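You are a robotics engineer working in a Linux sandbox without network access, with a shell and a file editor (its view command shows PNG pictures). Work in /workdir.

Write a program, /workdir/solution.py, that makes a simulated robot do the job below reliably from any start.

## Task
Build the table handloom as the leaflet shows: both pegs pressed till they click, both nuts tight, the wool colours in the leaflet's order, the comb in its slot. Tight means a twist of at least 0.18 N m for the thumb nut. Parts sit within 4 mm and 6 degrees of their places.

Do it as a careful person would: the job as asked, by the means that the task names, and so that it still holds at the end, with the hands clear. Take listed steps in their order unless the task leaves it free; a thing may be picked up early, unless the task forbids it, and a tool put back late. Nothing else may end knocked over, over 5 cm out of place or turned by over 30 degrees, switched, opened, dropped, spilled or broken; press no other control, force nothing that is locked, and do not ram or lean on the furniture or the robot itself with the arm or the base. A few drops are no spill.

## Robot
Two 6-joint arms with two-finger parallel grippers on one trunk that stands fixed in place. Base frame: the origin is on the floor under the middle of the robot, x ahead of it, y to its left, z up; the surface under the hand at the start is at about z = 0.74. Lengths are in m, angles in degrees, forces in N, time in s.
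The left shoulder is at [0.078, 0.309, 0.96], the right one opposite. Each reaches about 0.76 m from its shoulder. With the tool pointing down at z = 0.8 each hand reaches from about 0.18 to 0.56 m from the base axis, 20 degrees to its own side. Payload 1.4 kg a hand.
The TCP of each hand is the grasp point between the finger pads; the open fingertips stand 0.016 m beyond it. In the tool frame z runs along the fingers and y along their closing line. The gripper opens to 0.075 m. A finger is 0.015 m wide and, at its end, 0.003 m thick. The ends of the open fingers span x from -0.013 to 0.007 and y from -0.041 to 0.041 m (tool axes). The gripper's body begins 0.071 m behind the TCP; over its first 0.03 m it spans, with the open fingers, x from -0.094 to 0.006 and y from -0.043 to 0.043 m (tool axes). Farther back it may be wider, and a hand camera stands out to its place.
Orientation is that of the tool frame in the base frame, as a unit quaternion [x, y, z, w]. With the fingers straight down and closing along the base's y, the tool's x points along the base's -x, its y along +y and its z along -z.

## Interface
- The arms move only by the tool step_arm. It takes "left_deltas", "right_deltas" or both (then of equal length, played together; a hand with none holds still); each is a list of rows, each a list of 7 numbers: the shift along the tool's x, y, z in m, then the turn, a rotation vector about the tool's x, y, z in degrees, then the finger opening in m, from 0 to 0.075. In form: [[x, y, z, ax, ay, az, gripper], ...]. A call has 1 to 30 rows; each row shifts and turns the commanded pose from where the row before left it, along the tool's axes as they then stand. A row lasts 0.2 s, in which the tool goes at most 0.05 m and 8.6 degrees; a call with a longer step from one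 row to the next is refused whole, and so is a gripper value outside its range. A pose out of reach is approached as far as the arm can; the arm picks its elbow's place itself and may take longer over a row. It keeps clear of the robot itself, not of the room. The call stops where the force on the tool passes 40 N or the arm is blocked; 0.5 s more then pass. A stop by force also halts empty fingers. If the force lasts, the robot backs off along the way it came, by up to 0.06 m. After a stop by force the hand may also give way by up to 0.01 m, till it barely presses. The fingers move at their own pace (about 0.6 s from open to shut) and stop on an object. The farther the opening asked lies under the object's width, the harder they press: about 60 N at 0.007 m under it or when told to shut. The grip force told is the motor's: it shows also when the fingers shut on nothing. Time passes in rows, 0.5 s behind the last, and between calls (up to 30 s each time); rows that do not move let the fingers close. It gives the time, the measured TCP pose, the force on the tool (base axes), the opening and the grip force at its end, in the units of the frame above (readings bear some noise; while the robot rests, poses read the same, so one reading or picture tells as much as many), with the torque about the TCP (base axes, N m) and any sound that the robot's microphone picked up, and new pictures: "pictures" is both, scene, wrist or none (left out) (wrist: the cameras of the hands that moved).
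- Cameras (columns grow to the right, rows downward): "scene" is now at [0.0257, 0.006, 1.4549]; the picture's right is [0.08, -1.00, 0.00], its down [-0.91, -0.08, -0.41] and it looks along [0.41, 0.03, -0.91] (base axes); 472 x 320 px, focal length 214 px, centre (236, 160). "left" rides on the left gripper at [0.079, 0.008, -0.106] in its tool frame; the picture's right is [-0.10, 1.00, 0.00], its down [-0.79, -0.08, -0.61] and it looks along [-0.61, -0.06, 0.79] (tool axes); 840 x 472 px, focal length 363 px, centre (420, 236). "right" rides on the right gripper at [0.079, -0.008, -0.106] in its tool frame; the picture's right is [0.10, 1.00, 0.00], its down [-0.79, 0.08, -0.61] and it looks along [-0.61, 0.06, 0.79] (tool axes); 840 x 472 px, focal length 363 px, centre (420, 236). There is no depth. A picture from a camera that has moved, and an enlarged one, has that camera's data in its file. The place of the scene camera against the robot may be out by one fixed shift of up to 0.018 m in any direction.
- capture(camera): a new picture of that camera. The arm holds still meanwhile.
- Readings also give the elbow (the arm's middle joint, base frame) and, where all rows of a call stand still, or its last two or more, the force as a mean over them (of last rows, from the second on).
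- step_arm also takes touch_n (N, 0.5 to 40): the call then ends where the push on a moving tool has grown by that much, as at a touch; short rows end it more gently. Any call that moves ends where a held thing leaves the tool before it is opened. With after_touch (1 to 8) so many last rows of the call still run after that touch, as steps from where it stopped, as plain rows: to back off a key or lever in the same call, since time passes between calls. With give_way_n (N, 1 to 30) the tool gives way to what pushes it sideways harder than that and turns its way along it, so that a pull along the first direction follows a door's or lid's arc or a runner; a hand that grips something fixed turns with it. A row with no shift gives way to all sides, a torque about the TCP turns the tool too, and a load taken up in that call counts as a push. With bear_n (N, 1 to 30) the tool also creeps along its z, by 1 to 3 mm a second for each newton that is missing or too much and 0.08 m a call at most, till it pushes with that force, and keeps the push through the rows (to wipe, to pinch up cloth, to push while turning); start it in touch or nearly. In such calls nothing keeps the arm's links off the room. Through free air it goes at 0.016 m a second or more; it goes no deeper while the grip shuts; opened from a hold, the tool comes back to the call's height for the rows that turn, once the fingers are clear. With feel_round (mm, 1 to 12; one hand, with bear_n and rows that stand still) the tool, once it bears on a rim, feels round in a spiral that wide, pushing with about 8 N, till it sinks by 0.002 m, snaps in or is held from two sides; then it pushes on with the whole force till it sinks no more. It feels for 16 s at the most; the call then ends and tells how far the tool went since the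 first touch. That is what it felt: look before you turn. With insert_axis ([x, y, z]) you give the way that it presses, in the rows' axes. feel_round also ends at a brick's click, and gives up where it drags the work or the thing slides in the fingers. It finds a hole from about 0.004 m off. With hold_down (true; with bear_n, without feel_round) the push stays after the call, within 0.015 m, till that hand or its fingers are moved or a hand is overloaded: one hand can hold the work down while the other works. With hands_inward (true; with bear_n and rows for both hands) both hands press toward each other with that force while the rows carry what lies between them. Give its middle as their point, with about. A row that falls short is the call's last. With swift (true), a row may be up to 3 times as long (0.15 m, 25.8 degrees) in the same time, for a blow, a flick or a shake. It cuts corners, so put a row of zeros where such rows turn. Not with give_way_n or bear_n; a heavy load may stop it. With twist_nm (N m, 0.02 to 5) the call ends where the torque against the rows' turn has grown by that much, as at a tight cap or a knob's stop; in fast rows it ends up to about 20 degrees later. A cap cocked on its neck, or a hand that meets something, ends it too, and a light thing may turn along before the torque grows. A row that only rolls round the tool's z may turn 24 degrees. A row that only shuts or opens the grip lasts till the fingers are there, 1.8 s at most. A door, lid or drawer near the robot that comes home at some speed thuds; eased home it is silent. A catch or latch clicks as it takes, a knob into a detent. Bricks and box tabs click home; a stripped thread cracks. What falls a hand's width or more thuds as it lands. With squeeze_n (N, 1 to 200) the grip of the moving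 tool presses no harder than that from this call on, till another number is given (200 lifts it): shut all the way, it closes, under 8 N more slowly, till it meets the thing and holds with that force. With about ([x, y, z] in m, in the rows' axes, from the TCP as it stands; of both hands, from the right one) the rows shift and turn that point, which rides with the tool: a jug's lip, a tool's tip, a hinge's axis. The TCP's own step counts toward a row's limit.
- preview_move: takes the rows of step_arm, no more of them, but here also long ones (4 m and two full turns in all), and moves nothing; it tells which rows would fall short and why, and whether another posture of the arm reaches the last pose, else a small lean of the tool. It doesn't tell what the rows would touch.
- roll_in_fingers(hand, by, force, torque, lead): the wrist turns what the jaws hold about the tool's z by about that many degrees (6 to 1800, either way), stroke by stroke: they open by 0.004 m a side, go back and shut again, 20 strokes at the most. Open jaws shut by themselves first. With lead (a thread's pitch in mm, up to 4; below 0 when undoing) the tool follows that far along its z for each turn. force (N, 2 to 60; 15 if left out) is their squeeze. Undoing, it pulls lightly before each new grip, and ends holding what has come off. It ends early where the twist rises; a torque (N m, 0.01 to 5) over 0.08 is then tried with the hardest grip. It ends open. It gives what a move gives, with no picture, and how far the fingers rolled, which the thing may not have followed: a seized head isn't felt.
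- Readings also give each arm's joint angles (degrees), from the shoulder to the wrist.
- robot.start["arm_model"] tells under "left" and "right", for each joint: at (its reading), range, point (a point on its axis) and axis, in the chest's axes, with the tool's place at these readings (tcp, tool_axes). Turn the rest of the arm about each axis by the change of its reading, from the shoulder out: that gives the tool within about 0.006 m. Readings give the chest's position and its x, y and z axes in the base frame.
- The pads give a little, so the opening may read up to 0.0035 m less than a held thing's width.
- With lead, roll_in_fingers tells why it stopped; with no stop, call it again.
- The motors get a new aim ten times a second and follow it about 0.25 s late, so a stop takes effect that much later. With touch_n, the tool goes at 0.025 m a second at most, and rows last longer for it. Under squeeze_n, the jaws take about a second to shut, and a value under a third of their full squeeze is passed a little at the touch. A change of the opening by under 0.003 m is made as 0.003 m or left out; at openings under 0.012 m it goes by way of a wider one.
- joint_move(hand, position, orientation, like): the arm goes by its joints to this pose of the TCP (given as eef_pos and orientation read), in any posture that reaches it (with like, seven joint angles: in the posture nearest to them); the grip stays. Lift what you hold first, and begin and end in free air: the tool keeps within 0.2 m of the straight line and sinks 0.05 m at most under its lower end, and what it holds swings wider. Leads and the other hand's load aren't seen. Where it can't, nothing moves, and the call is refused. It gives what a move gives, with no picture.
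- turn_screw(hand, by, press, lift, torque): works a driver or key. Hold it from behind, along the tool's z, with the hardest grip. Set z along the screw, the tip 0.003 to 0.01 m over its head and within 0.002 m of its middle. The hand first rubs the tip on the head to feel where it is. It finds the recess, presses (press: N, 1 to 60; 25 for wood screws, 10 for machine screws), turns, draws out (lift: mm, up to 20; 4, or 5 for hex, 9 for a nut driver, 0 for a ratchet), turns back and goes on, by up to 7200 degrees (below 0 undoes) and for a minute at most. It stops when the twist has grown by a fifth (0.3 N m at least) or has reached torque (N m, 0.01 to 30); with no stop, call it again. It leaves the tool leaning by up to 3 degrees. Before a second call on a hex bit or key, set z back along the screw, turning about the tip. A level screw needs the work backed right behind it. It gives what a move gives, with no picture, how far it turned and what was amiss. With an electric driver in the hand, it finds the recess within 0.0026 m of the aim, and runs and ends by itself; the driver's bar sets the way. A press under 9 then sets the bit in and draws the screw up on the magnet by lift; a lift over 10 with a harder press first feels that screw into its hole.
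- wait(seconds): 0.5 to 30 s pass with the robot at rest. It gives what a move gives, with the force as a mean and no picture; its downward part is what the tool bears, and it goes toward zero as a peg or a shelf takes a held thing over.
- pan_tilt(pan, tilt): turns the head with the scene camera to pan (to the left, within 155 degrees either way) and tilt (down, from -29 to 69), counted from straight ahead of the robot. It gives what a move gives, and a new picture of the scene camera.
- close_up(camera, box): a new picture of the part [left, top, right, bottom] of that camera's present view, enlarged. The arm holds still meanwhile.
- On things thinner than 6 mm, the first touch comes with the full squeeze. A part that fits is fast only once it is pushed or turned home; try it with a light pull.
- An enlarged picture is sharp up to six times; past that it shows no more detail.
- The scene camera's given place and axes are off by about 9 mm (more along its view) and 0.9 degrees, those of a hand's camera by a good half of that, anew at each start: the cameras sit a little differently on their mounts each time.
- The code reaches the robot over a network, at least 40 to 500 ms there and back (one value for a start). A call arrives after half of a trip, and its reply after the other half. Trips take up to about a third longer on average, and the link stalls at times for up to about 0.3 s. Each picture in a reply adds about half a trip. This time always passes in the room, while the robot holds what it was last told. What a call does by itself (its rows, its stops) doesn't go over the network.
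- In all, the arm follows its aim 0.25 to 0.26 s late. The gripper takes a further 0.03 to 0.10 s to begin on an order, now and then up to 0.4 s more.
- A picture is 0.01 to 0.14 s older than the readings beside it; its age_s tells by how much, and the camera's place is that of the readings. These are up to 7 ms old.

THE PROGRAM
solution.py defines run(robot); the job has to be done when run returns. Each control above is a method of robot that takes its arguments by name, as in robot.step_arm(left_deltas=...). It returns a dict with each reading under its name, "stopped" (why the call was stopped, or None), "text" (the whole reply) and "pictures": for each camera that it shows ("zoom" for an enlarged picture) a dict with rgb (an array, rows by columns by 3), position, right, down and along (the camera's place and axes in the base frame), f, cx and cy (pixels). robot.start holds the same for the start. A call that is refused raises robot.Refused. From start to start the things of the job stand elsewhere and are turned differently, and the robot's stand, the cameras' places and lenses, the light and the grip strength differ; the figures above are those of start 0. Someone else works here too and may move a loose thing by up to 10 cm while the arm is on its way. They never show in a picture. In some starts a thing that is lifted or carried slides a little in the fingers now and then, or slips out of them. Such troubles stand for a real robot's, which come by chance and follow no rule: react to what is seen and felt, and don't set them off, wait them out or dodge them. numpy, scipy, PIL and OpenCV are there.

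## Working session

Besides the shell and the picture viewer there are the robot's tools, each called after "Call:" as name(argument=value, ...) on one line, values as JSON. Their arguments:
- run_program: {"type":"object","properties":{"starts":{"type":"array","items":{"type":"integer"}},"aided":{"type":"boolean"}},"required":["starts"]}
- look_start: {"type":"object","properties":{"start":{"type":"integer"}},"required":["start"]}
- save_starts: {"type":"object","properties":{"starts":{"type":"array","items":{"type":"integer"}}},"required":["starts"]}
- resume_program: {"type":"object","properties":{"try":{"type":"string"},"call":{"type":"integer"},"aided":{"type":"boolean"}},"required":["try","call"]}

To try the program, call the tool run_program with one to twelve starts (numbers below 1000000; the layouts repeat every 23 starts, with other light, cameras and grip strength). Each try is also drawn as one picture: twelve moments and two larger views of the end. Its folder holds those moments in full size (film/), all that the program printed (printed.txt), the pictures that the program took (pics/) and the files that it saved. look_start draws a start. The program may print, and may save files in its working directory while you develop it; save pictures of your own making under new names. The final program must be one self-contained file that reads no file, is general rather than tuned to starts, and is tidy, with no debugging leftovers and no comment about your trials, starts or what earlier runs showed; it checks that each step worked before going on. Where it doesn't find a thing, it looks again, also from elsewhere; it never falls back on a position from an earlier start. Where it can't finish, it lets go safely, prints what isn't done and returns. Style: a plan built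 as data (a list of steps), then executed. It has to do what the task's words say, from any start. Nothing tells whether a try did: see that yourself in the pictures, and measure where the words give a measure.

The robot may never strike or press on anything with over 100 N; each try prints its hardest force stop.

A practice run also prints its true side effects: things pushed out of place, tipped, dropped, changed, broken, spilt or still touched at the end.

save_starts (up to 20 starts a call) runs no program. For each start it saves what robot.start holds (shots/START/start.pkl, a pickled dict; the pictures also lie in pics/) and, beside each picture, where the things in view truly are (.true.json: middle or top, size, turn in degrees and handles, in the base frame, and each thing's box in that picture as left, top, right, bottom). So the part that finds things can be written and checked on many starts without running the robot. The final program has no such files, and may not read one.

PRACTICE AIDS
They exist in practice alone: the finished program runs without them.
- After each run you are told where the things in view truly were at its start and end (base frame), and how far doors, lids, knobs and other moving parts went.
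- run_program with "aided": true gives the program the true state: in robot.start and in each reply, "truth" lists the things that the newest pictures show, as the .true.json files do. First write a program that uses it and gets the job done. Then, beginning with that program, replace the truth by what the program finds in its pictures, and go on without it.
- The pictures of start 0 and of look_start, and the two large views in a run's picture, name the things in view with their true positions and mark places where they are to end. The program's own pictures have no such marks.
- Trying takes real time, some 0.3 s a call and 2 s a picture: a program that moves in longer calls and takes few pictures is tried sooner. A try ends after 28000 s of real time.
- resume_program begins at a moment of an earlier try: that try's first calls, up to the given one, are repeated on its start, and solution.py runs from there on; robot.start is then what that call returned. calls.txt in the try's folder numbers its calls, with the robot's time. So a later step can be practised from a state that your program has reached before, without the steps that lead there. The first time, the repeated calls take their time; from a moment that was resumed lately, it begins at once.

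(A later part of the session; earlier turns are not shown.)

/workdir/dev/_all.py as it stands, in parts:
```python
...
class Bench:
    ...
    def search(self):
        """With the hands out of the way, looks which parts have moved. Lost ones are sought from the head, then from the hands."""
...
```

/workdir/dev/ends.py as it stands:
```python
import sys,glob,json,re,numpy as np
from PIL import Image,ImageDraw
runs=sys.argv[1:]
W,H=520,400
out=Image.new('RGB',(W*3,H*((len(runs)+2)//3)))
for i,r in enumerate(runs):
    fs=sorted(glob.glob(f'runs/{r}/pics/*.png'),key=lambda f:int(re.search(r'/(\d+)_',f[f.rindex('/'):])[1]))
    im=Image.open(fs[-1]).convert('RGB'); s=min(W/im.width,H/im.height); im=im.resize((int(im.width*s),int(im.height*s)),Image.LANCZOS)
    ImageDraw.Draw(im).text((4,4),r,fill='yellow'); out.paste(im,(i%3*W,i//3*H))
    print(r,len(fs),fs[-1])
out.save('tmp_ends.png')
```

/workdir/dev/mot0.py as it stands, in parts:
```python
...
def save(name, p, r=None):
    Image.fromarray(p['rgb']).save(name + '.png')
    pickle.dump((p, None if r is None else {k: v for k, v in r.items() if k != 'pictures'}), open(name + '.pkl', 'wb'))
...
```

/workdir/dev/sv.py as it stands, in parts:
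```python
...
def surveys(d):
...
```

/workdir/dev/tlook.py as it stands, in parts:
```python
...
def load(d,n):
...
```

Call:
run_program(starts=[14,16,40], aided=true)

```text
start 14: the program crashed; ended at 41 s after 17 calls; force stops 0; side effects: none; picture: runs/055_start14/film.png
truly, at the start (base frame, m): loom base middle [0.55, 0.074, 0.767], turned -79.0 degrees; warp beam middle [0.484, -0.154, 0.757], turned 0.0 degrees; red heddle rod middle [0.484, -0.2, 0.754], turned 0.0 degrees; warp beam middle [0.485, -0.247, 0.757], turned 0.0 degrees; loom upright middle [0.531, 0.471, 0.754], turned -90.0 degrees; loom upright middle [0.526, 0.383, 0.754], turned -90.0 degrees; bobbin rail middle [0.484, 0.289, 0.766], turned -4.0 degrees; red wool bobbin middle [0.59, -0.3, 0.764], turned -90.0 degrees; blue wool bobbin middle [0.43, -0.301, 0.764], turned -90.0 degrees; cream wool bobbin middle [0.511, -0.361, 0.764], turned -90.0 degrees; green wool bobbin middle [0.591, -0.36, 0.764], turned -90.0 degrees; yellow wool bobbin middle [0.431, -0.361, 0.764], turned -90.0 degrees; black wool bobbin middle [0.51, -0.3, 0.764], turned -90.0 degrees; small beating comb middle [0.36, 0.387, 0.755], turned 176.0 degrees; warping peg middle [0.35, -0.302, 0.77], turned -90.0 degrees; thumb nut middle [0.351, 0.491, 0.755], turned -94.0 degrees
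truly, at the end (base frame, m): loom base middle [0.55, 0.074, 0.767], turned -79.0 degrees; warp beam middle [0.484, -0.154, 0.757], turned 0.0 degrees; red heddle rod middle [0.484, -0.2, 0.754], turned 0.0 degrees; warp beam middle [0.485, -0.247, 0.757], turned 0.0 degrees; loom upright middle [0.531, 0.471, 0.754], turned -90.0 degrees; loom upright middle [0.526, 0.383, 0.754], turned -90.0 degrees; bobbin rail middle [0.484, 0.289, 0.766], turned -4.0 degrees; red wool bobbin middle [0.59, -0.3, 0.764], turned -90.0 degrees; blue wool bobbin middle [0.43, -0.301, 0.764], turned -90.0 degrees; small beating comb middle [0.36, 0.387, 0.755], turned 176.0 degrees; warping peg middle [0.35, -0.302, 0.77], turned -90.0 degrees; thumb nut middle [0.351, 0.491, 0.755], turned -94.0 degrees; thumb nut middle [0.401, 0.488, 0.755], turned -94.0 degrees; loom leaflet middle [0.842, -0.087, 0.873], turned -101.0 degrees; right loom tray middle [0.475, -0.263, 0.747], turned -90.0 degrees; left loom tray middle [0.47, 0.39, 0.747], turned -94.0 degrees
Traceback (most recent call last):
  File "solution.py", line 2412, in run
    robot.close_up(camera='right', box=[int(max(u - 190, 0)), int(max(v - 50, 0)), int(u - 50), int(v + 29)])
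    ~~~~~~~~~~~~~~^^^^^^^^^^^^^^^^^^^^^^^^^^^^^^^^^^^^^^^^^^^^^^^^^^^^^^^^^^^^^^^^^^^^^^^^^^^^^^^^^^^^^^^^^^^
Refused: -50 is not a number from 0 to 840

start 16: the program ran to its end; ended at 46 s after 17 calls; force stops 0; side effects: none; picture: runs/055_start16/film.png
truly, at the start (base frame, m): loom base middle [0.572, -0.034, 0.767], turned -92.0 degrees; warp beam middle [0.463, -0.275, 0.757], turned 6.0 degrees; red heddle rod middle [0.469, -0.322, 0.754], turned 6.0 degrees; warp beam middle [0.474, -0.368, 0.757], turned 6.0 degrees; loom upright middle [0.518, 0.365, 0.754], turned -80.0 degrees; loom upright middle [0.527, 0.277, 0.754], turned -80.0 degrees; bobbin rail middle [0.5, 0.177, 0.766], turned 6.0 degrees; red wool bobbin middle [0.584, -0.41, 0.764], turned -84.0 degrees; blue wool bobbin middle [0.425, -0.428, 0.764], turned -84.0 degrees; yellow wool bobbin middle [0.432, -0.488, 0.764], turned -84.0 degrees; black wool bobbin middle [0.505, -0.419, 0.764], turned -84.0 degrees; small beating comb middle [0.362, 0.255, 0.755], turned -174.0 degrees; warping peg middle [0.346, -0.437, 0.77], turned -84.0 degrees; thumb nut middle [0.337, 0.356, 0.755], turned -84.0 degrees; warping peg middle [0.353, -0.497, 0.77], turned -84.0 degrees; thumb nut middle [0.387, 0.361, 0.755], turned -84.0 degrees
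truly, at the end (base frame, m): loom base middle [0.572, -0.034, 0.767], turned -92.0 degrees; warp beam middle [0.463, -0.275, 0.757], turned 6.0 degrees; red heddle rod middle [0.469, -0.322, 0.754], turned 6.0 degrees; warp beam middle [0.474, -0.368, 0.757], turned 6.0 degrees; loom upright middle [0.518, 0.365, 0.754], turned -80.0 degrees; loom upright middle [0.527, 0.277, 0.754], turned -80.0 degrees; bobbin rail middle [0.5, 0.177, 0.766], turned 6.0 degrees; red wool bobbin middle [0.584, -0.41, 0.764], turned -84.0 degrees; blue wool bobbin middle [0.425, -0.428, 0.764], turned -84.0 degrees; green wool bobbin middle [0.591, -0.47, 0.764], turned -84.0 degrees; black wool bobbin middle [0.505, -0.419, 0.764], turned -84.0 degrees; small beating comb middle [0.362, 0.255, 0.755], turned -174.0 degrees; warping peg middle [0.346, -0.437, 0.77], turned -84.0 degrees; thumb nut middle [0.337, 0.356, 0.755], turned -84.0 degrees; thumb nut middle [0.387, 0.361, 0.755], turned -84.0 degrees; loom leaflet middle [0.856, -0.214, 0.873], turned -101.0 degrees

start 40: the program crashed; ended at 43 s after 18 calls; force stops 0; side effects: none; picture: runs/055_start40/film.png
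truly, at the start (base frame, m): loom base middle [0.581, 0.04, 0.767], turned -94.0 degrees; warp beam middle [0.456, -0.154, 0.757], turned -1.0 degrees; red heddle rod middle [0.455, -0.2, 0.754], turned -1.0 degrees; warp beam middle [0.454, -0.247, 0.757], turned -1.0 degrees; loom upright middle [0.558, 0.467, 0.754], turned -91.0 degrees; loom upright middle [0.55, 0.379, 0.754], turned -91.0 degrees; bobbin rail middle [0.506, 0.286, 0.766], turned -5.0 degrees; red wool bobbin middle [0.558, -0.303, 0.764], turned -91.0 degrees; blue wool bobbin middle [0.398, -0.299, 0.764], turned -91.0 degrees; cream wool bobbin middle [0.476, -0.362, 0.764], turned -91.0 degrees; yellow wool bobbin middle [0.396, -0.36, 0.764], turned -91.0 degrees; black wool bobbin middle [0.478, -0.301, 0.764], turned -91.0 degrees; small beating comb middle [0.384, 0.388, 0.755], turned 175.0 degrees; warping peg middle [0.318, -0.297, 0.77], turned -91.0 degrees; thumb nut middle [0.378, 0.491, 0.755], turned -95.0 degrees; warping peg middle [0.316, -0.358, 0.77], turned -91.0 degrees
truly, at the end (base frame, m): loom base middle [0.581, 0.04, 0.767], turned -94.0 degrees; warp beam middle [0.456, -0.154, 0.757], turned -1.0 degrees; red heddle rod middle [0.455, -0.2, 0.754], turned -1.0 degrees; warp beam middle [0.454, -0.247, 0.757], turned -1.0 degrees; loom upright middle [0.558, 0.467, 0.754], turned -91.0 degrees; loom upright middle [0.55, 0.379, 0.754], turned -91.0 degrees; bobbin rail middle [0.506, 0.286, 0.766], turned -5.0 degrees; red wool bobbin middle [0.558, -0.303, 0.764], turned -91.0 degrees; blue wool bobbin middle [0.398, -0.299, 0.764], turned -91.0 degrees; black wool bobbin middle [0.478, -0.301, 0.764], turned -91.0 degrees; small beating comb middle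 [0.384, 0.388, 0.755], turned 175.0 degrees; warping peg middle [0.318, -0.297, 0.77], turned -91.0 degrees; thumb nut middle [0.378, 0.491, 0.755], turned -95.0 degrees; warping peg middle [0.316, -0.358, 0.77], turned -91.0 degrees; thumb nut middle [0.428, 0.487, 0.755], turned -95.0 degrees; loom leaflet middle [0.853, -0.131, 0.873], turned -95.0 degrees
Traceback (most recent call last):
  File "solution.py", line 2412, in run
    robot.close_up(camera='right', box=[int(max(u - 190, 0)), int(max(v - 50, 0)), int(u - 50), int(v + 29)])
    ~~~~~~~~~~~~~~^^^^^^^^^^^^^^^^^^^^^^^^^^^^^^^^^^^^^^^^^^^^^^^^^^^^^^^^^^^^^^^^^^^^^^^^^^^^^^^^^^^^^^^^^^^
Refused: -50 is not a number from 0 to 840
```

```bash
cd /workdir && cp /tmp/solution_clean_v1.py solution.py; python - <<'E'
import glob,numpy as np,cv2
from PIL import Image
fs=['/workdir/runs/054_start12/pics/020_zoom.png']+[sorted(glob.glob(f'/workdir/runs/055_start{s}/pics/*.png'))[-1] for s in (14,16,40)]
out=Image.new('RGB',(1400,790))
for i,f in enumerate(fs):
    a=np.array(Image.open(f).convert('RGB').rotate(180).resize((700,394))).astype(np.float32)+3
    a/=np.median(a.reshape(-1,3),0); L=np.log(a); g=L.mean(2,keepdims=True); c=cv2.GaussianBlur(L-g,(0,0),4)
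    out.paste(Image.fromarray(np.uint8(np.clip(215*np.exp(.5*g+6*c),0,255))),(i%2*700,i//2*395))
out.save('/workdir/tmp_leaf2.png')
E
```

```text
(no output)
```

View /workdir/tmp_leaf2.png

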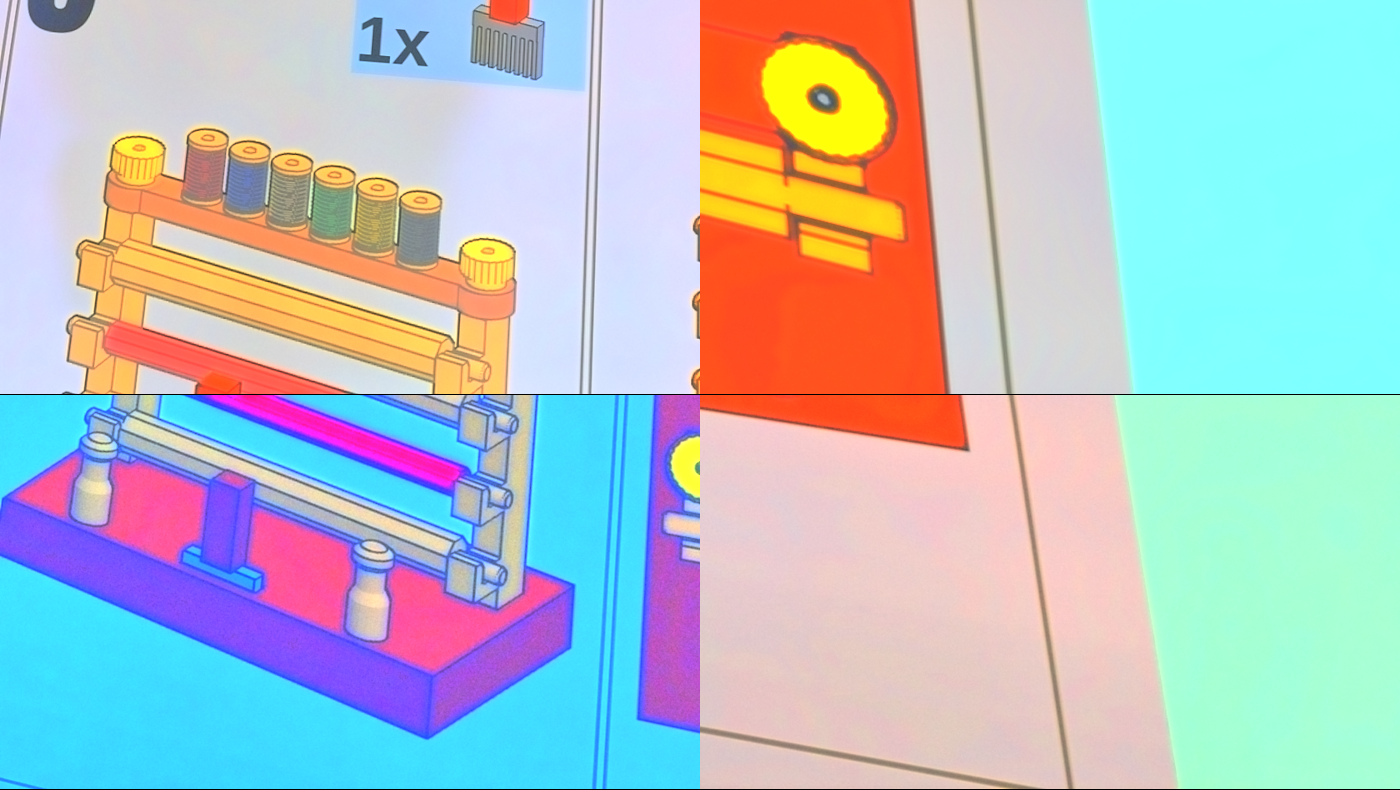

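```bash
cd /workdir && cmp solution.py dev/final_v1.py; python - <<'E'
import glob,numpy as np,cv2
from PIL import Image
fs=[sorted(glob.glob(f'/workdir/runs/055_start{s}/pics/*_right.png'))[-1] for s in (14,16,40)]
out=Image.new('RGB',(1500,1200))
for i,f in enumerate(fs):
    im=Image.open(f).convert('RGB').crop((200,80,700,213)).rotate(180).resize((1500,400),Image.BICUBIC)
    a=np.array(im).astype(np.float32)+3
    px=a.reshape(-1,3); w=px[(px.min(1)>.8*px.max(1))&(px.mean(1)>80)]
    a/=np.median(w,0); L=np.log(a); g=L.mean(2,keepdims=True); c=cv2.GaussianBlur(L-g,(0,0),3)
    out.paste(Image.fromarray(np.uint8(np.clip(215*np.exp(.5*g+5*c),0,255))),(0,i*400))
out.save('/workdir/tmp_leaf2.png')
E
```

```text
(no output)
```

View /workdir/tmp_leaf2.png

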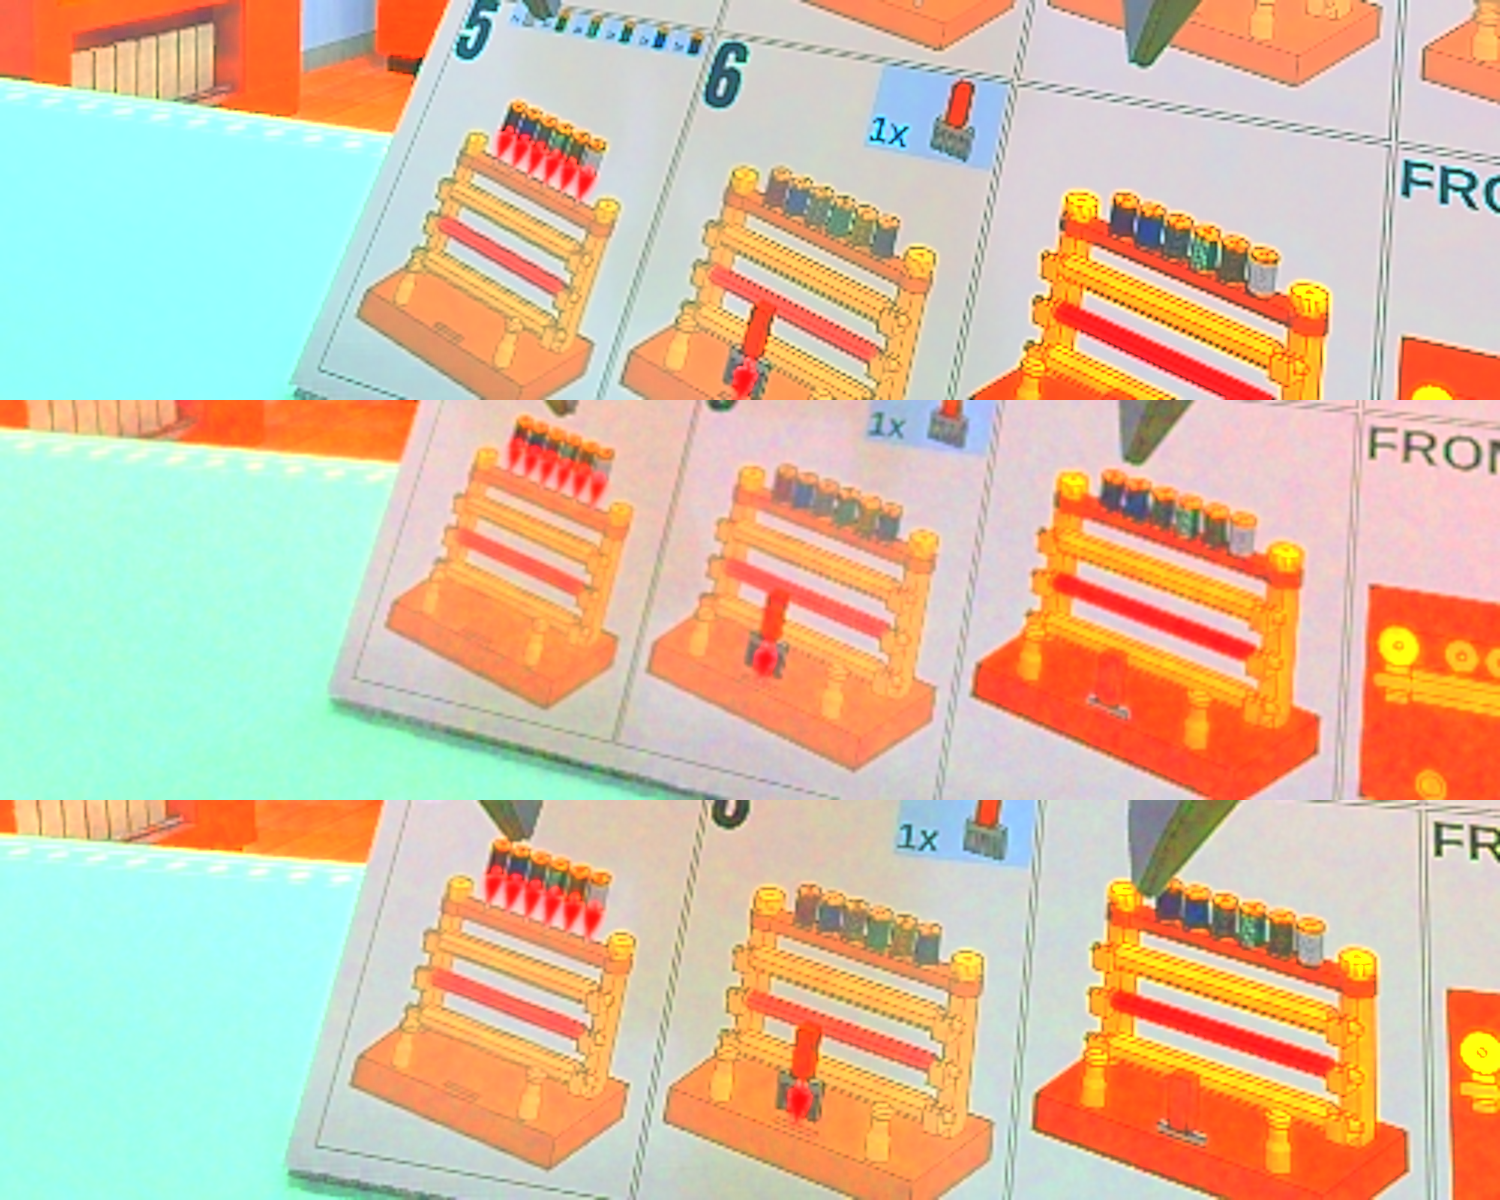

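Call:
run_program(starts=[18,19,20,21,22], aided=false)

```text
start 18: the program ran to its end; ended at 2032 s after 1391 calls; force stops 0; side effects: none; picture: runs/056_start18/film.png
truly, at the start (base frame, m): loom base middle [0.551, 0.029, 0.767], turned -91.0 degrees; warp beam middle [0.478, -0.201, 0.757], turned 4.0 degrees; red heddle rod middle [0.481, -0.247, 0.754], turned 4.0 degrees; warp beam middle [0.484, -0.293, 0.757], turned 4.0 degrees; loom upright middle [0.527, 0.419, 0.754], turned -82.0 degrees; loom upright middle [0.534, 0.331, 0.754], turned -82.0 degrees; bobbin rail middle [0.505, 0.232, 0.766], turned 4.0 degrees; red wool bobbin middle [0.592, -0.341, 0.764], turned -86.0 degrees; blue wool bobbin middle [0.433, -0.351, 0.764], turned -86.0 degrees; cream wool bobbin middle [0.516, -0.406, 0.764], turned -86.0 degrees; green wool bobbin middle [0.596, -0.401, 0.764], turned -86.0 degrees; yellow wool bobbin middle [0.437, -0.411, 0.764], turned -86.0 degrees; black wool bobbin middle [0.513, -0.346, 0.764], turned -86.0 degrees; small beating comb middle [0.368, 0.312, 0.755], turned -176.0 degrees; warping peg middle [0.353, -0.356, 0.77], turned -86.0 degrees; thumb nut middle [0.346, 0.414, 0.755], turned -86.0 degrees
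truly, at the end (base frame, m): loom base middle [0.38, 0.002, 0.767], turned -90.0 degrees; warp beam middle [0.388, 0.001, 0.801], turned 90.0 degrees; red heddle rod middle [0.388, 0.003, 0.845], turned 90.0 degrees; warp beam middle [0.388, 0.002, 0.889], turned 90.0 degrees; loom upright middle [0.402, -0.107, 0.843], turned -90.0 degrees; loom upright middle [0.402, 0.112, 0.843], turned -91.0 degrees; bobbin rail middle [0.416, 0.002, 0.932], turned -90.0 degrees; red wool bobbin middle [0.415, 0.07, 0.944], turned 1.0 degrees; blue wool bobbin middle [0.416, 0.043, 0.944], turned -23.0 degrees; cream wool bobbin middle [0.415, 0.016, 0.944], turned 49.0 degrees; green wool bobbin middle [0.415, -0.012, 0.944], turned 21.0 degrees; yellow wool bobbin middle [0.416, -0.038, 0.944], turned 4.0 degrees; black wool bobbin middle [0.415, -0.066, 0.944], turned -25.0 degrees; small beating comb middle [0.318, 0.002, 0.789], turned -91.0 degrees; warping peg middle [0.321, 0.088, 0.801], turned -11.0 degrees; thumb nut middle [0.415, -0.107, 0.935], turned -154.0 degrees
The loom is built.

start 19: the program ran to its end; ended at 2156 s after 1439 calls; force stops 0; side effects: none; picture: runs/056_start19/film.png
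truly, at the start (base frame, m): loom base middle [0.533, 0.017, 0.767], turned -87.0 degrees; warp beam middle [0.452, -0.213, 0.757], turned 3.0 degrees; red heddle rod middle [0.455, -0.26, 0.754], turned 3.0 degrees; warp beam middle [0.457, -0.306, 0.757], turned 3.0 degrees; loom upright middle [0.517, 0.414, 0.754], turned -87.0 degrees; loom upright middle [0.516, 0.326, 0.754], turned -87.0 degrees; bobbin rail middle [0.479, 0.23, 0.766], turned -1.0 degrees; red wool bobbin middle [0.565, -0.354, 0.764], turned -87.0 degrees; blue wool bobbin middle [0.405, -0.363, 0.764], turned -87.0 degrees; cream wool bobbin middle [0.488, -0.419, 0.764], turned -87.0 degrees; yellow wool bobbin middle [0.408, -0.423, 0.764], turned -87.0 degrees; black wool bobbin middle [0.485, -0.358, 0.764], turned -87.0 degrees; small beating comb middle [0.35, 0.322, 0.755], turned 179.0 degrees; warping peg middle [0.325, -0.367, 0.77], turned -87.0 degrees; thumb nut middle [0.337, 0.426, 0.755], turned -91.0 degrees; warping peg middle [0.329, -0.427, 0.77], turned -87.0 degrees
truly, at the end (base frame, m): loom base middle [0.374, -0.005, 0.767], turned -92.0 degrees; warp beam middle [0.381, -0.006, 0.801], turned 88.0 degrees; red heddle rod middle [0.381, -0.004, 0.845], turned 88.0 degrees; warp beam middle [0.381, -0.005, 0.889], turned 88.0 degrees; loom upright middle [0.392, -0.115, 0.843], turned -92.0 degrees; loom upright middle [0.398, 0.104, 0.843], turned -93.0 degrees; bobbin rail middle [0.409, -0.006, 0.932], turned -92.0 degrees; red wool bobbin middle [0.411, 0.062, 0.944], turned 36.0 degrees; blue wool bobbin middle [0.41, 0.035, 0.944], turned 51.0 degrees; cream wool bobbin middle [0.409, 0.008, 0.944], turned 78.0 degrees; green wool bobbin middle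 [0.409, -0.02, 0.944], turned 4.0 degrees; yellow wool bobbin middle [0.408, -0.047, 0.944], turned 97.0 degrees; black wool bobbin middle [0.406, -0.074, 0.944], turned 4.0 degrees; small beating comb middle [0.312, -0.003, 0.789], turned -92.0 degrees; warping peg middle [0.316, 0.082, 0.8], turned -22.0 degrees; thumb nut middle [0.412, 0.104, 0.935], turned -163.0 degrees
The loom is built.

start 20: the program ran to its end; ended at 1986 s after 1388 calls; force stops 0; side effects: none; picture: runs/056_start20/film.png
truly, at the start (base frame, m): loom base middle [0.564, -0.085, 0.767], turned -111.0 degrees; warp beam middle [0.488, -0.326, 0.757], turned -7.0 degrees; red heddle rod middle [0.483, -0.372, 0.754], turned -7.0 degrees; warp beam middle [0.477, -0.418, 0.757], turned -7.0 degrees; loom upright middle [0.512, 0.339, 0.754], turned -78.0 degrees; loom upright middle [0.524, 0.252, 0.754], turned -78.0 degrees; bobbin rail middle [0.502, 0.151, 0.766], turned 8.0 degrees; red wool bobbin middle [0.576, -0.484, 0.764], turned -97.0 degrees; blue wool bobbin middle [0.417, -0.466, 0.764], turned -97.0 degrees; cream wool bobbin middle [0.489, -0.535, 0.764], turned -97.0 degrees; green wool bobbin middle [0.569, -0.544, 0.764], turned -97.0 degrees; yellow wool bobbin middle [0.41, -0.526, 0.764], turned -97.0 degrees; black wool bobbin middle [0.496, -0.475, 0.764], turned -97.0 degrees; small beating comb middle [0.36, 0.223, 0.755], turned -172.0 degrees; warping peg middle [0.337, -0.457, 0.77], turned -97.0 degrees; thumb nut middle [0.331, 0.323, 0.755], turned -82.0 degrees
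truly, at the end (base frame, m): loom base middle [0.367, -0.069, 0.767], turned -90.0 degrees; warp beam middle [0.374, -0.068, 0.801], turned 90.0 degrees; red heddle rod middle [0.374, -0.067, 0.845], turned 90.0 degrees; warp beam middle [0.375, -0.067, 0.889], turned 90.0 degrees; loom upright middle [0.388, -0.178, 0.843], turned -90.0 degrees; loom upright middle [0.388, 0.041, 0.843], turned -90.0 degrees; bobbin rail middle [0.402, -0.069, 0.932], turned -90.0 degrees; red wool bobbin middle [0.402, -0.001, 0.944], turned -5.0 degrees; blue wool bobbin middle [0.402, -0.028, 0.944], turned 39.0 degrees; cream wool bobbin middle [0.401, -0.056, 0.944], turned 23.0 degrees; green wool bobbin middle [0.402, -0.083, 0.944], turned 23.0 degrees; yellow wool bobbin middle [0.402, -0.109, 0.944], turned 68.0 degrees; black wool bobbin middle [0.402, -0.137, 0.944], turned 101.0 degrees; small beating comb middle [0.305, -0.068, 0.789], turned -90.0 degrees; warping peg middle [0.307, 0.016, 0.8], turned -36.0 degrees; thumb nut middle [0.402, -0.178, 0.935], turned -111.0 degrees
The loom is built.

start 21: the program ran to its end; ended at 2139 s after 1442 calls; force stops 0; side effects: none; picture: runs/056_start21/film.png
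truly, at the start (base frame, m): loom base middle [0.534, 0.131, 0.767], turned -87.0 degrees; warp beam middle [0.414, -0.117, 0.757], turned 8.0 degrees; red heddle rod middle [0.42, -0.164, 0.754], turned 8.0 degrees; warp beam middle [0.427, -0.21, 0.757], turned 8.0 degrees; loom upright middle [0.507, 0.534, 0.754], turned -87.0 degrees; loom upright middle [0.505, 0.446, 0.754], turned -87.0 degrees; bobbin rail middle [0.467, 0.351, 0.766], turned -1.0 degrees; red wool bobbin middle [0.538, -0.249, 0.764], turned -82.0 degrees; blue wool bobbin middle [0.379, -0.27, 0.764], turned -82.0 degrees; cream wool bobbin middle [0.467, -0.32, 0.764], turned -82.0 degrees; green wool bobbin middle [0.546, -0.309, 0.764], turned -82.0 degrees; yellow wool bobbin middle [0.387, -0.33, 0.764], turned -82.0 degrees; black wool bobbin middle [0.459, -0.26, 0.764], turned -82.0 degrees; small beating comb middle [0.339, 0.444, 0.755], turned 179.0 degrees; warping peg middle [0.3, -0.281, 0.77], turned -82.0 degrees; thumb nut middle [0.326, 0.547, 0.755], turned -91.0 degrees
truly, at the end (base frame, m): loom base middle [0.377, 0.073, 0.767], turned -90.0 degrees; warp beam middle [0.384, 0.073, 0.801], turned 90.0 degrees; red heddle rod middle [0.385, 0.072, 0.845], turned 90.0 degrees; warp beam middle [0.385, 0.073, 0.889], turned 90.0 degrees; loom upright middle [0.397, -0.037, 0.843], turned -91.0 degrees; loom upright middle [0.399, 0.183, 0.843], turned -91.0 degrees; bobbin rail middle [0.411, 0.073, 0.932], turned -90.0 degrees; red wool bobbin middle [0.412, 0.14, 0.944], turned 22.0 degrees; blue wool bobbin middle [0.411, 0.114, 0.944], turned 52.0 degrees; cream wool bobbin middle [0.412, 0.086, 0.944], turned 20.0 degrees; green wool bobbin middle [0.411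, 0.059, 0.944], turned 81.0 degrees; yellow wool bobbin middle [0.411, 0.033, 0.944], turned 81.0 degrees; black wool bobbin middle [0.412, 0.005, 0.944], turned -67.0 degrees; small beating comb middle [0.315, 0.073, 0.789], turned -91.0 degrees; warping peg middle [0.317, 0.158, 0.801], turned 78.0 degrees; thumb nut middle [0.412, 0.183, 0.935], turned -152.0 degrees
The loom is built.

start 22: the program ran to its end; ended at 2267 s after 1571 calls; force stops 0; side effects: none; picture: runs/056_start22/film.png
truly, at the start (base frame, m): loom base middle [0.527, 0.018, 0.767], turned -102.0 degrees; warp beam middle [0.494, -0.213, 0.757], turned -10.0 degrees; red heddle rod middle [0.486, -0.259, 0.754], turned -10.0 degrees; warp beam middle [0.479, -0.305, 0.757], turned -10.0 degrees; loom upright middle [0.55, 0.434, 0.754], turned -86.0 degrees; loom upright middle [0.551, 0.346, 0.754], turned -86.0 degrees; bobbin rail middle [0.515, 0.249, 0.766], turned 0.0 degrees; red wool bobbin middle [0.573, -0.375, 0.764], turned -100.0 degrees; blue wool bobbin middle [0.415, -0.349, 0.764], turned -100.0 degrees; cream wool bobbin middle [0.484, -0.422, 0.764], turned -100.0 degrees; green wool bobbin middle [0.563, -0.435, 0.764], turned -100.0 degrees; yellow wool bobbin middle [0.405, -0.409, 0.764], turned -100.0 degrees; black wool bobbin middle [0.494, -0.362, 0.764], turned -100.0 degrees; small beating comb middle [0.385, 0.339, 0.755], turned -180.0 degrees; warping peg middle [0.336, -0.336, 0.77], turned -100.0 degrees; thumb nut middle [0.369, 0.442, 0.755], turned -90.0 degrees
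truly, at the end (base frame, m): loom base middle [0.377, -0.001, 0.767], turned -91.0 degrees; warp beam middle [0.385, -0.001, 0.801], turned 89.0 degrees; red heddle rod middle [0.385, -0.001, 0.845], turned 89.0 degrees; warp beam middle [0.385, -0.003, 0.889], turned 89.0 degrees; loom upright middle [0.397, -0.111, 0.843], turned -91.0 degrees; loom upright middle [0.401, 0.108, 0.843], turned -91.0 degrees; bobbin rail middle [0.412, -0.002, 0.932], turned -91.0 degrees; red wool bobbin middle [0.413, 0.065, 0.944], turned 19.0 degrees; blue wool bobbin middle [0.413, 0.038, 0.944], turned -69.0 degrees; cream wool bobbin middle [0.412, 0.011, 0.944], turned 78.0 degrees; green wool bobbin middle [0.412, -0.016, 0.944], turned -12.0 degrees; yellow wool bobbin middle [0.411, -0.043, 0.944], turned -24.0 degrees; black wool bobbin middle [0.411, -0.07, 0.944], turned 66.0 degrees; small beating comb middle [0.316, 0.0, 0.789], turned -92.0 degrees; warping peg middle [0.319, 0.085, 0.8], turned -9.0 degrees; thumb nut middle [0.41, -0.111, 0.935], turned -149.0 degrees
The loom is built.
```

```bash
cd /workdir && python dev/ends.py 056_start{18,19,20,21,22} >/dev/null; cat dev/sv.py | head -30; python - <<'E'
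import glob,json,re
for r in sorted(glob.glob('/workdir/runs/05[16]_start*')):
    fs=sorted(glob.glob(r+'/pics/*.json'),key=lambda f:int(re.search(r'/(\d+)_',f[f.rindex('/'):])[1]))
    js=[(f[f.rindex('/')+1:-5],json.load(open(f))) for f in fs]
    first=[j for n,j in js if 'zoom' in n][0]
    print(r[-11:],[n for n,j in js if 'zoom' in n and abs(j['cx']-first['cx'])<15 and abs(j['cy']-first['cy'])<15 and abs(j['f']-first['f'])<25 and j['position'][2]>1.3])
E
```

```text
"""surveys(run_dir): the stitched head surveys of a run, in order"""
import json
from PIL import Image
def surveys(d):
    out=[]; group=[]
    for f in sorted(glob.glob(d+'/pics/*.json'),key=lambda f:int(os.path.basename(f).split('_')[0])):
        j=json.load(open(f)); n=int(os.path.basename(f).split('_')[0])
        if 'zoom' in f and j['position'][2]>1.3 and abs(j['f']-720)<25 and (not group or n==group[-1][0]+1): group.append((n,f,j))
        else:
            if len(group)>=4: out.append(group)
            group=[(n,f,j)] if 'zoom' in f and j['position'][2]>1.3 and abs(j['f']-720)<25 else []
    if len(group)>=4: out.append(group)
    return [(g[0][0],[dict(j,rgb=np.array(Image.open(f[:-4]+'png').convert('RGB'))) for n,f,j in g]) for g in out]
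051_start12 ['007_zoom', '038_zoom']
051_start13 ['007_zoom']
051_start14 ['007_zoom']
051_start15 ['008_zoom']
051_start16 ['008_zoom']
051_start17 ['008_zoom']
056_start18 ['007_zoom', '405_zoom']
056_start19 ['008_zoom']
056_start20 ['007_zoom']
056_start21 ['007_zoom']
056_start22 ['007_zoom', '074_zoom', '731_zoom']
```

View /workdir/tmp_ends.png

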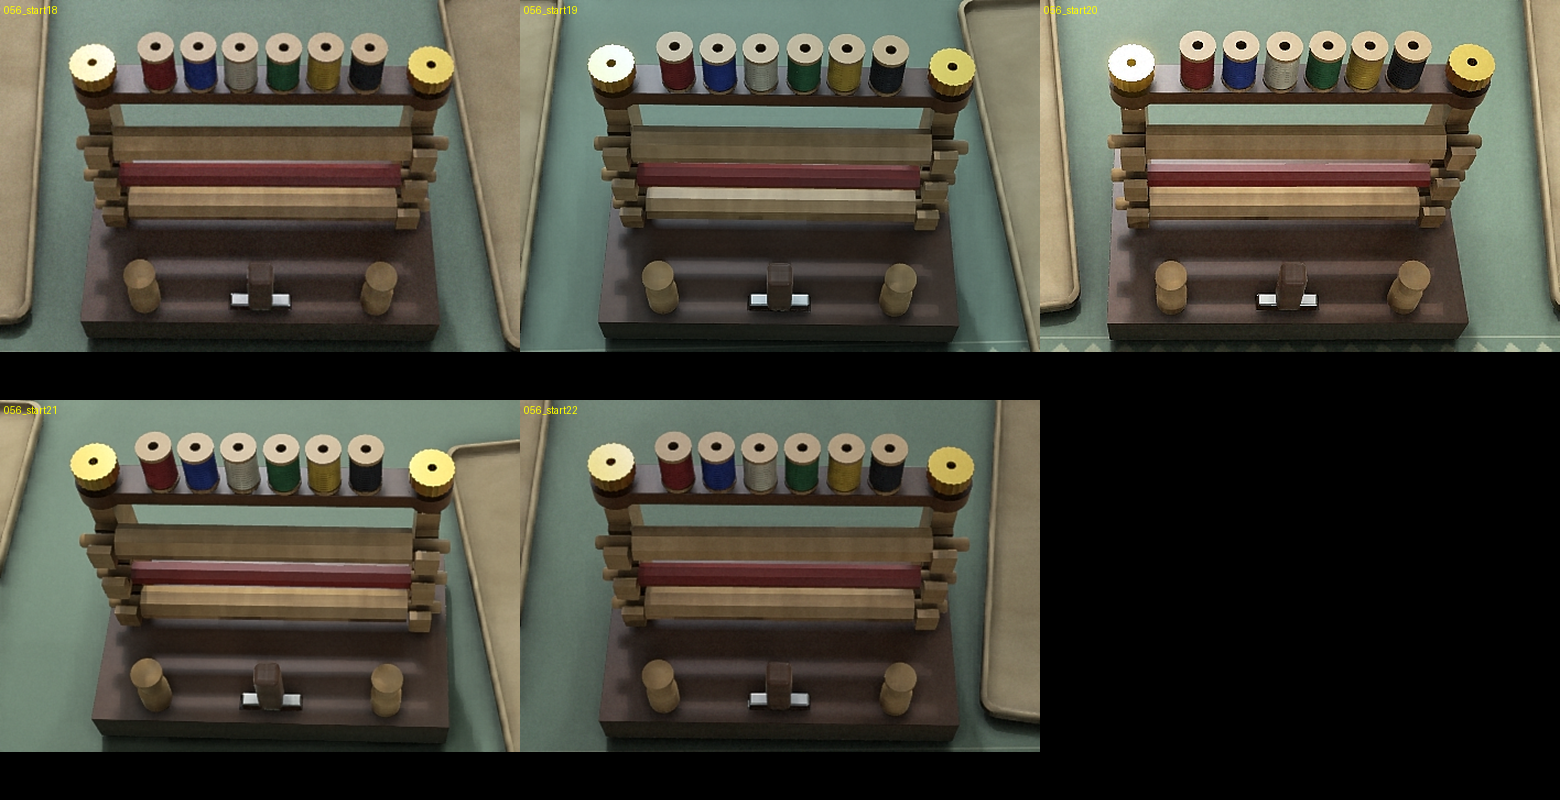

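```bash
cd /workdir && python - <<'E'
import glob,json,re,os,numpy as np
from PIL import Image,ImageDraw
S={}; exec(open('solution.py').read(),S)
exec(open('dev/sv.py').read())
ev=[('051_start12',38),('056_start18',405),('056_start22',74),('056_start22',731)]
out=Image.new('RGB',(1700,1400))
for i,(r,n) in enumerate(ev):
    d='runs/'+r
    fs=sorted(glob.glob(d+'/pics/*.png'),key=lambda f:int(os.path.basename(f).split('_')[0]))
    num=lambda f:int(os.path.basename(f).split('_')[0])
    before=[f for f in fs if num(f)<n][-2:]
    sv=dict(surveys(d)); key=min(sv,key=lambda k:abs(k-n))
    im=Image.fromarray(S['stitch'](sv[key])['rgb']); s=min(1050/im.width,350/im.height)
    out.paste(im.resize((int(im.width*s),int(im.height*s))),(0,i*350))
    for k,f in enumerate(before):
        a=Image.open(f).convert('RGB'); a.thumbnail((620,174)); ImageDraw.Draw(a).text((3,3),f[5:],fill='yellow'); out.paste(a,(1380,i*350+k*175))
    before=[f for f in fs if num(f)<n][-4:-2]
    for k,f in enumerate(before):
        a=Image.open(f).convert('RGB'); a.thumbnail((620,174)); ImageDraw.Draw(a).text((3,3),f[5:],fill='yellow'); out.paste(a,(1060,i*350+k*175))
out.save('tmp_ev.png')
E
```

```text
(no output)
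```

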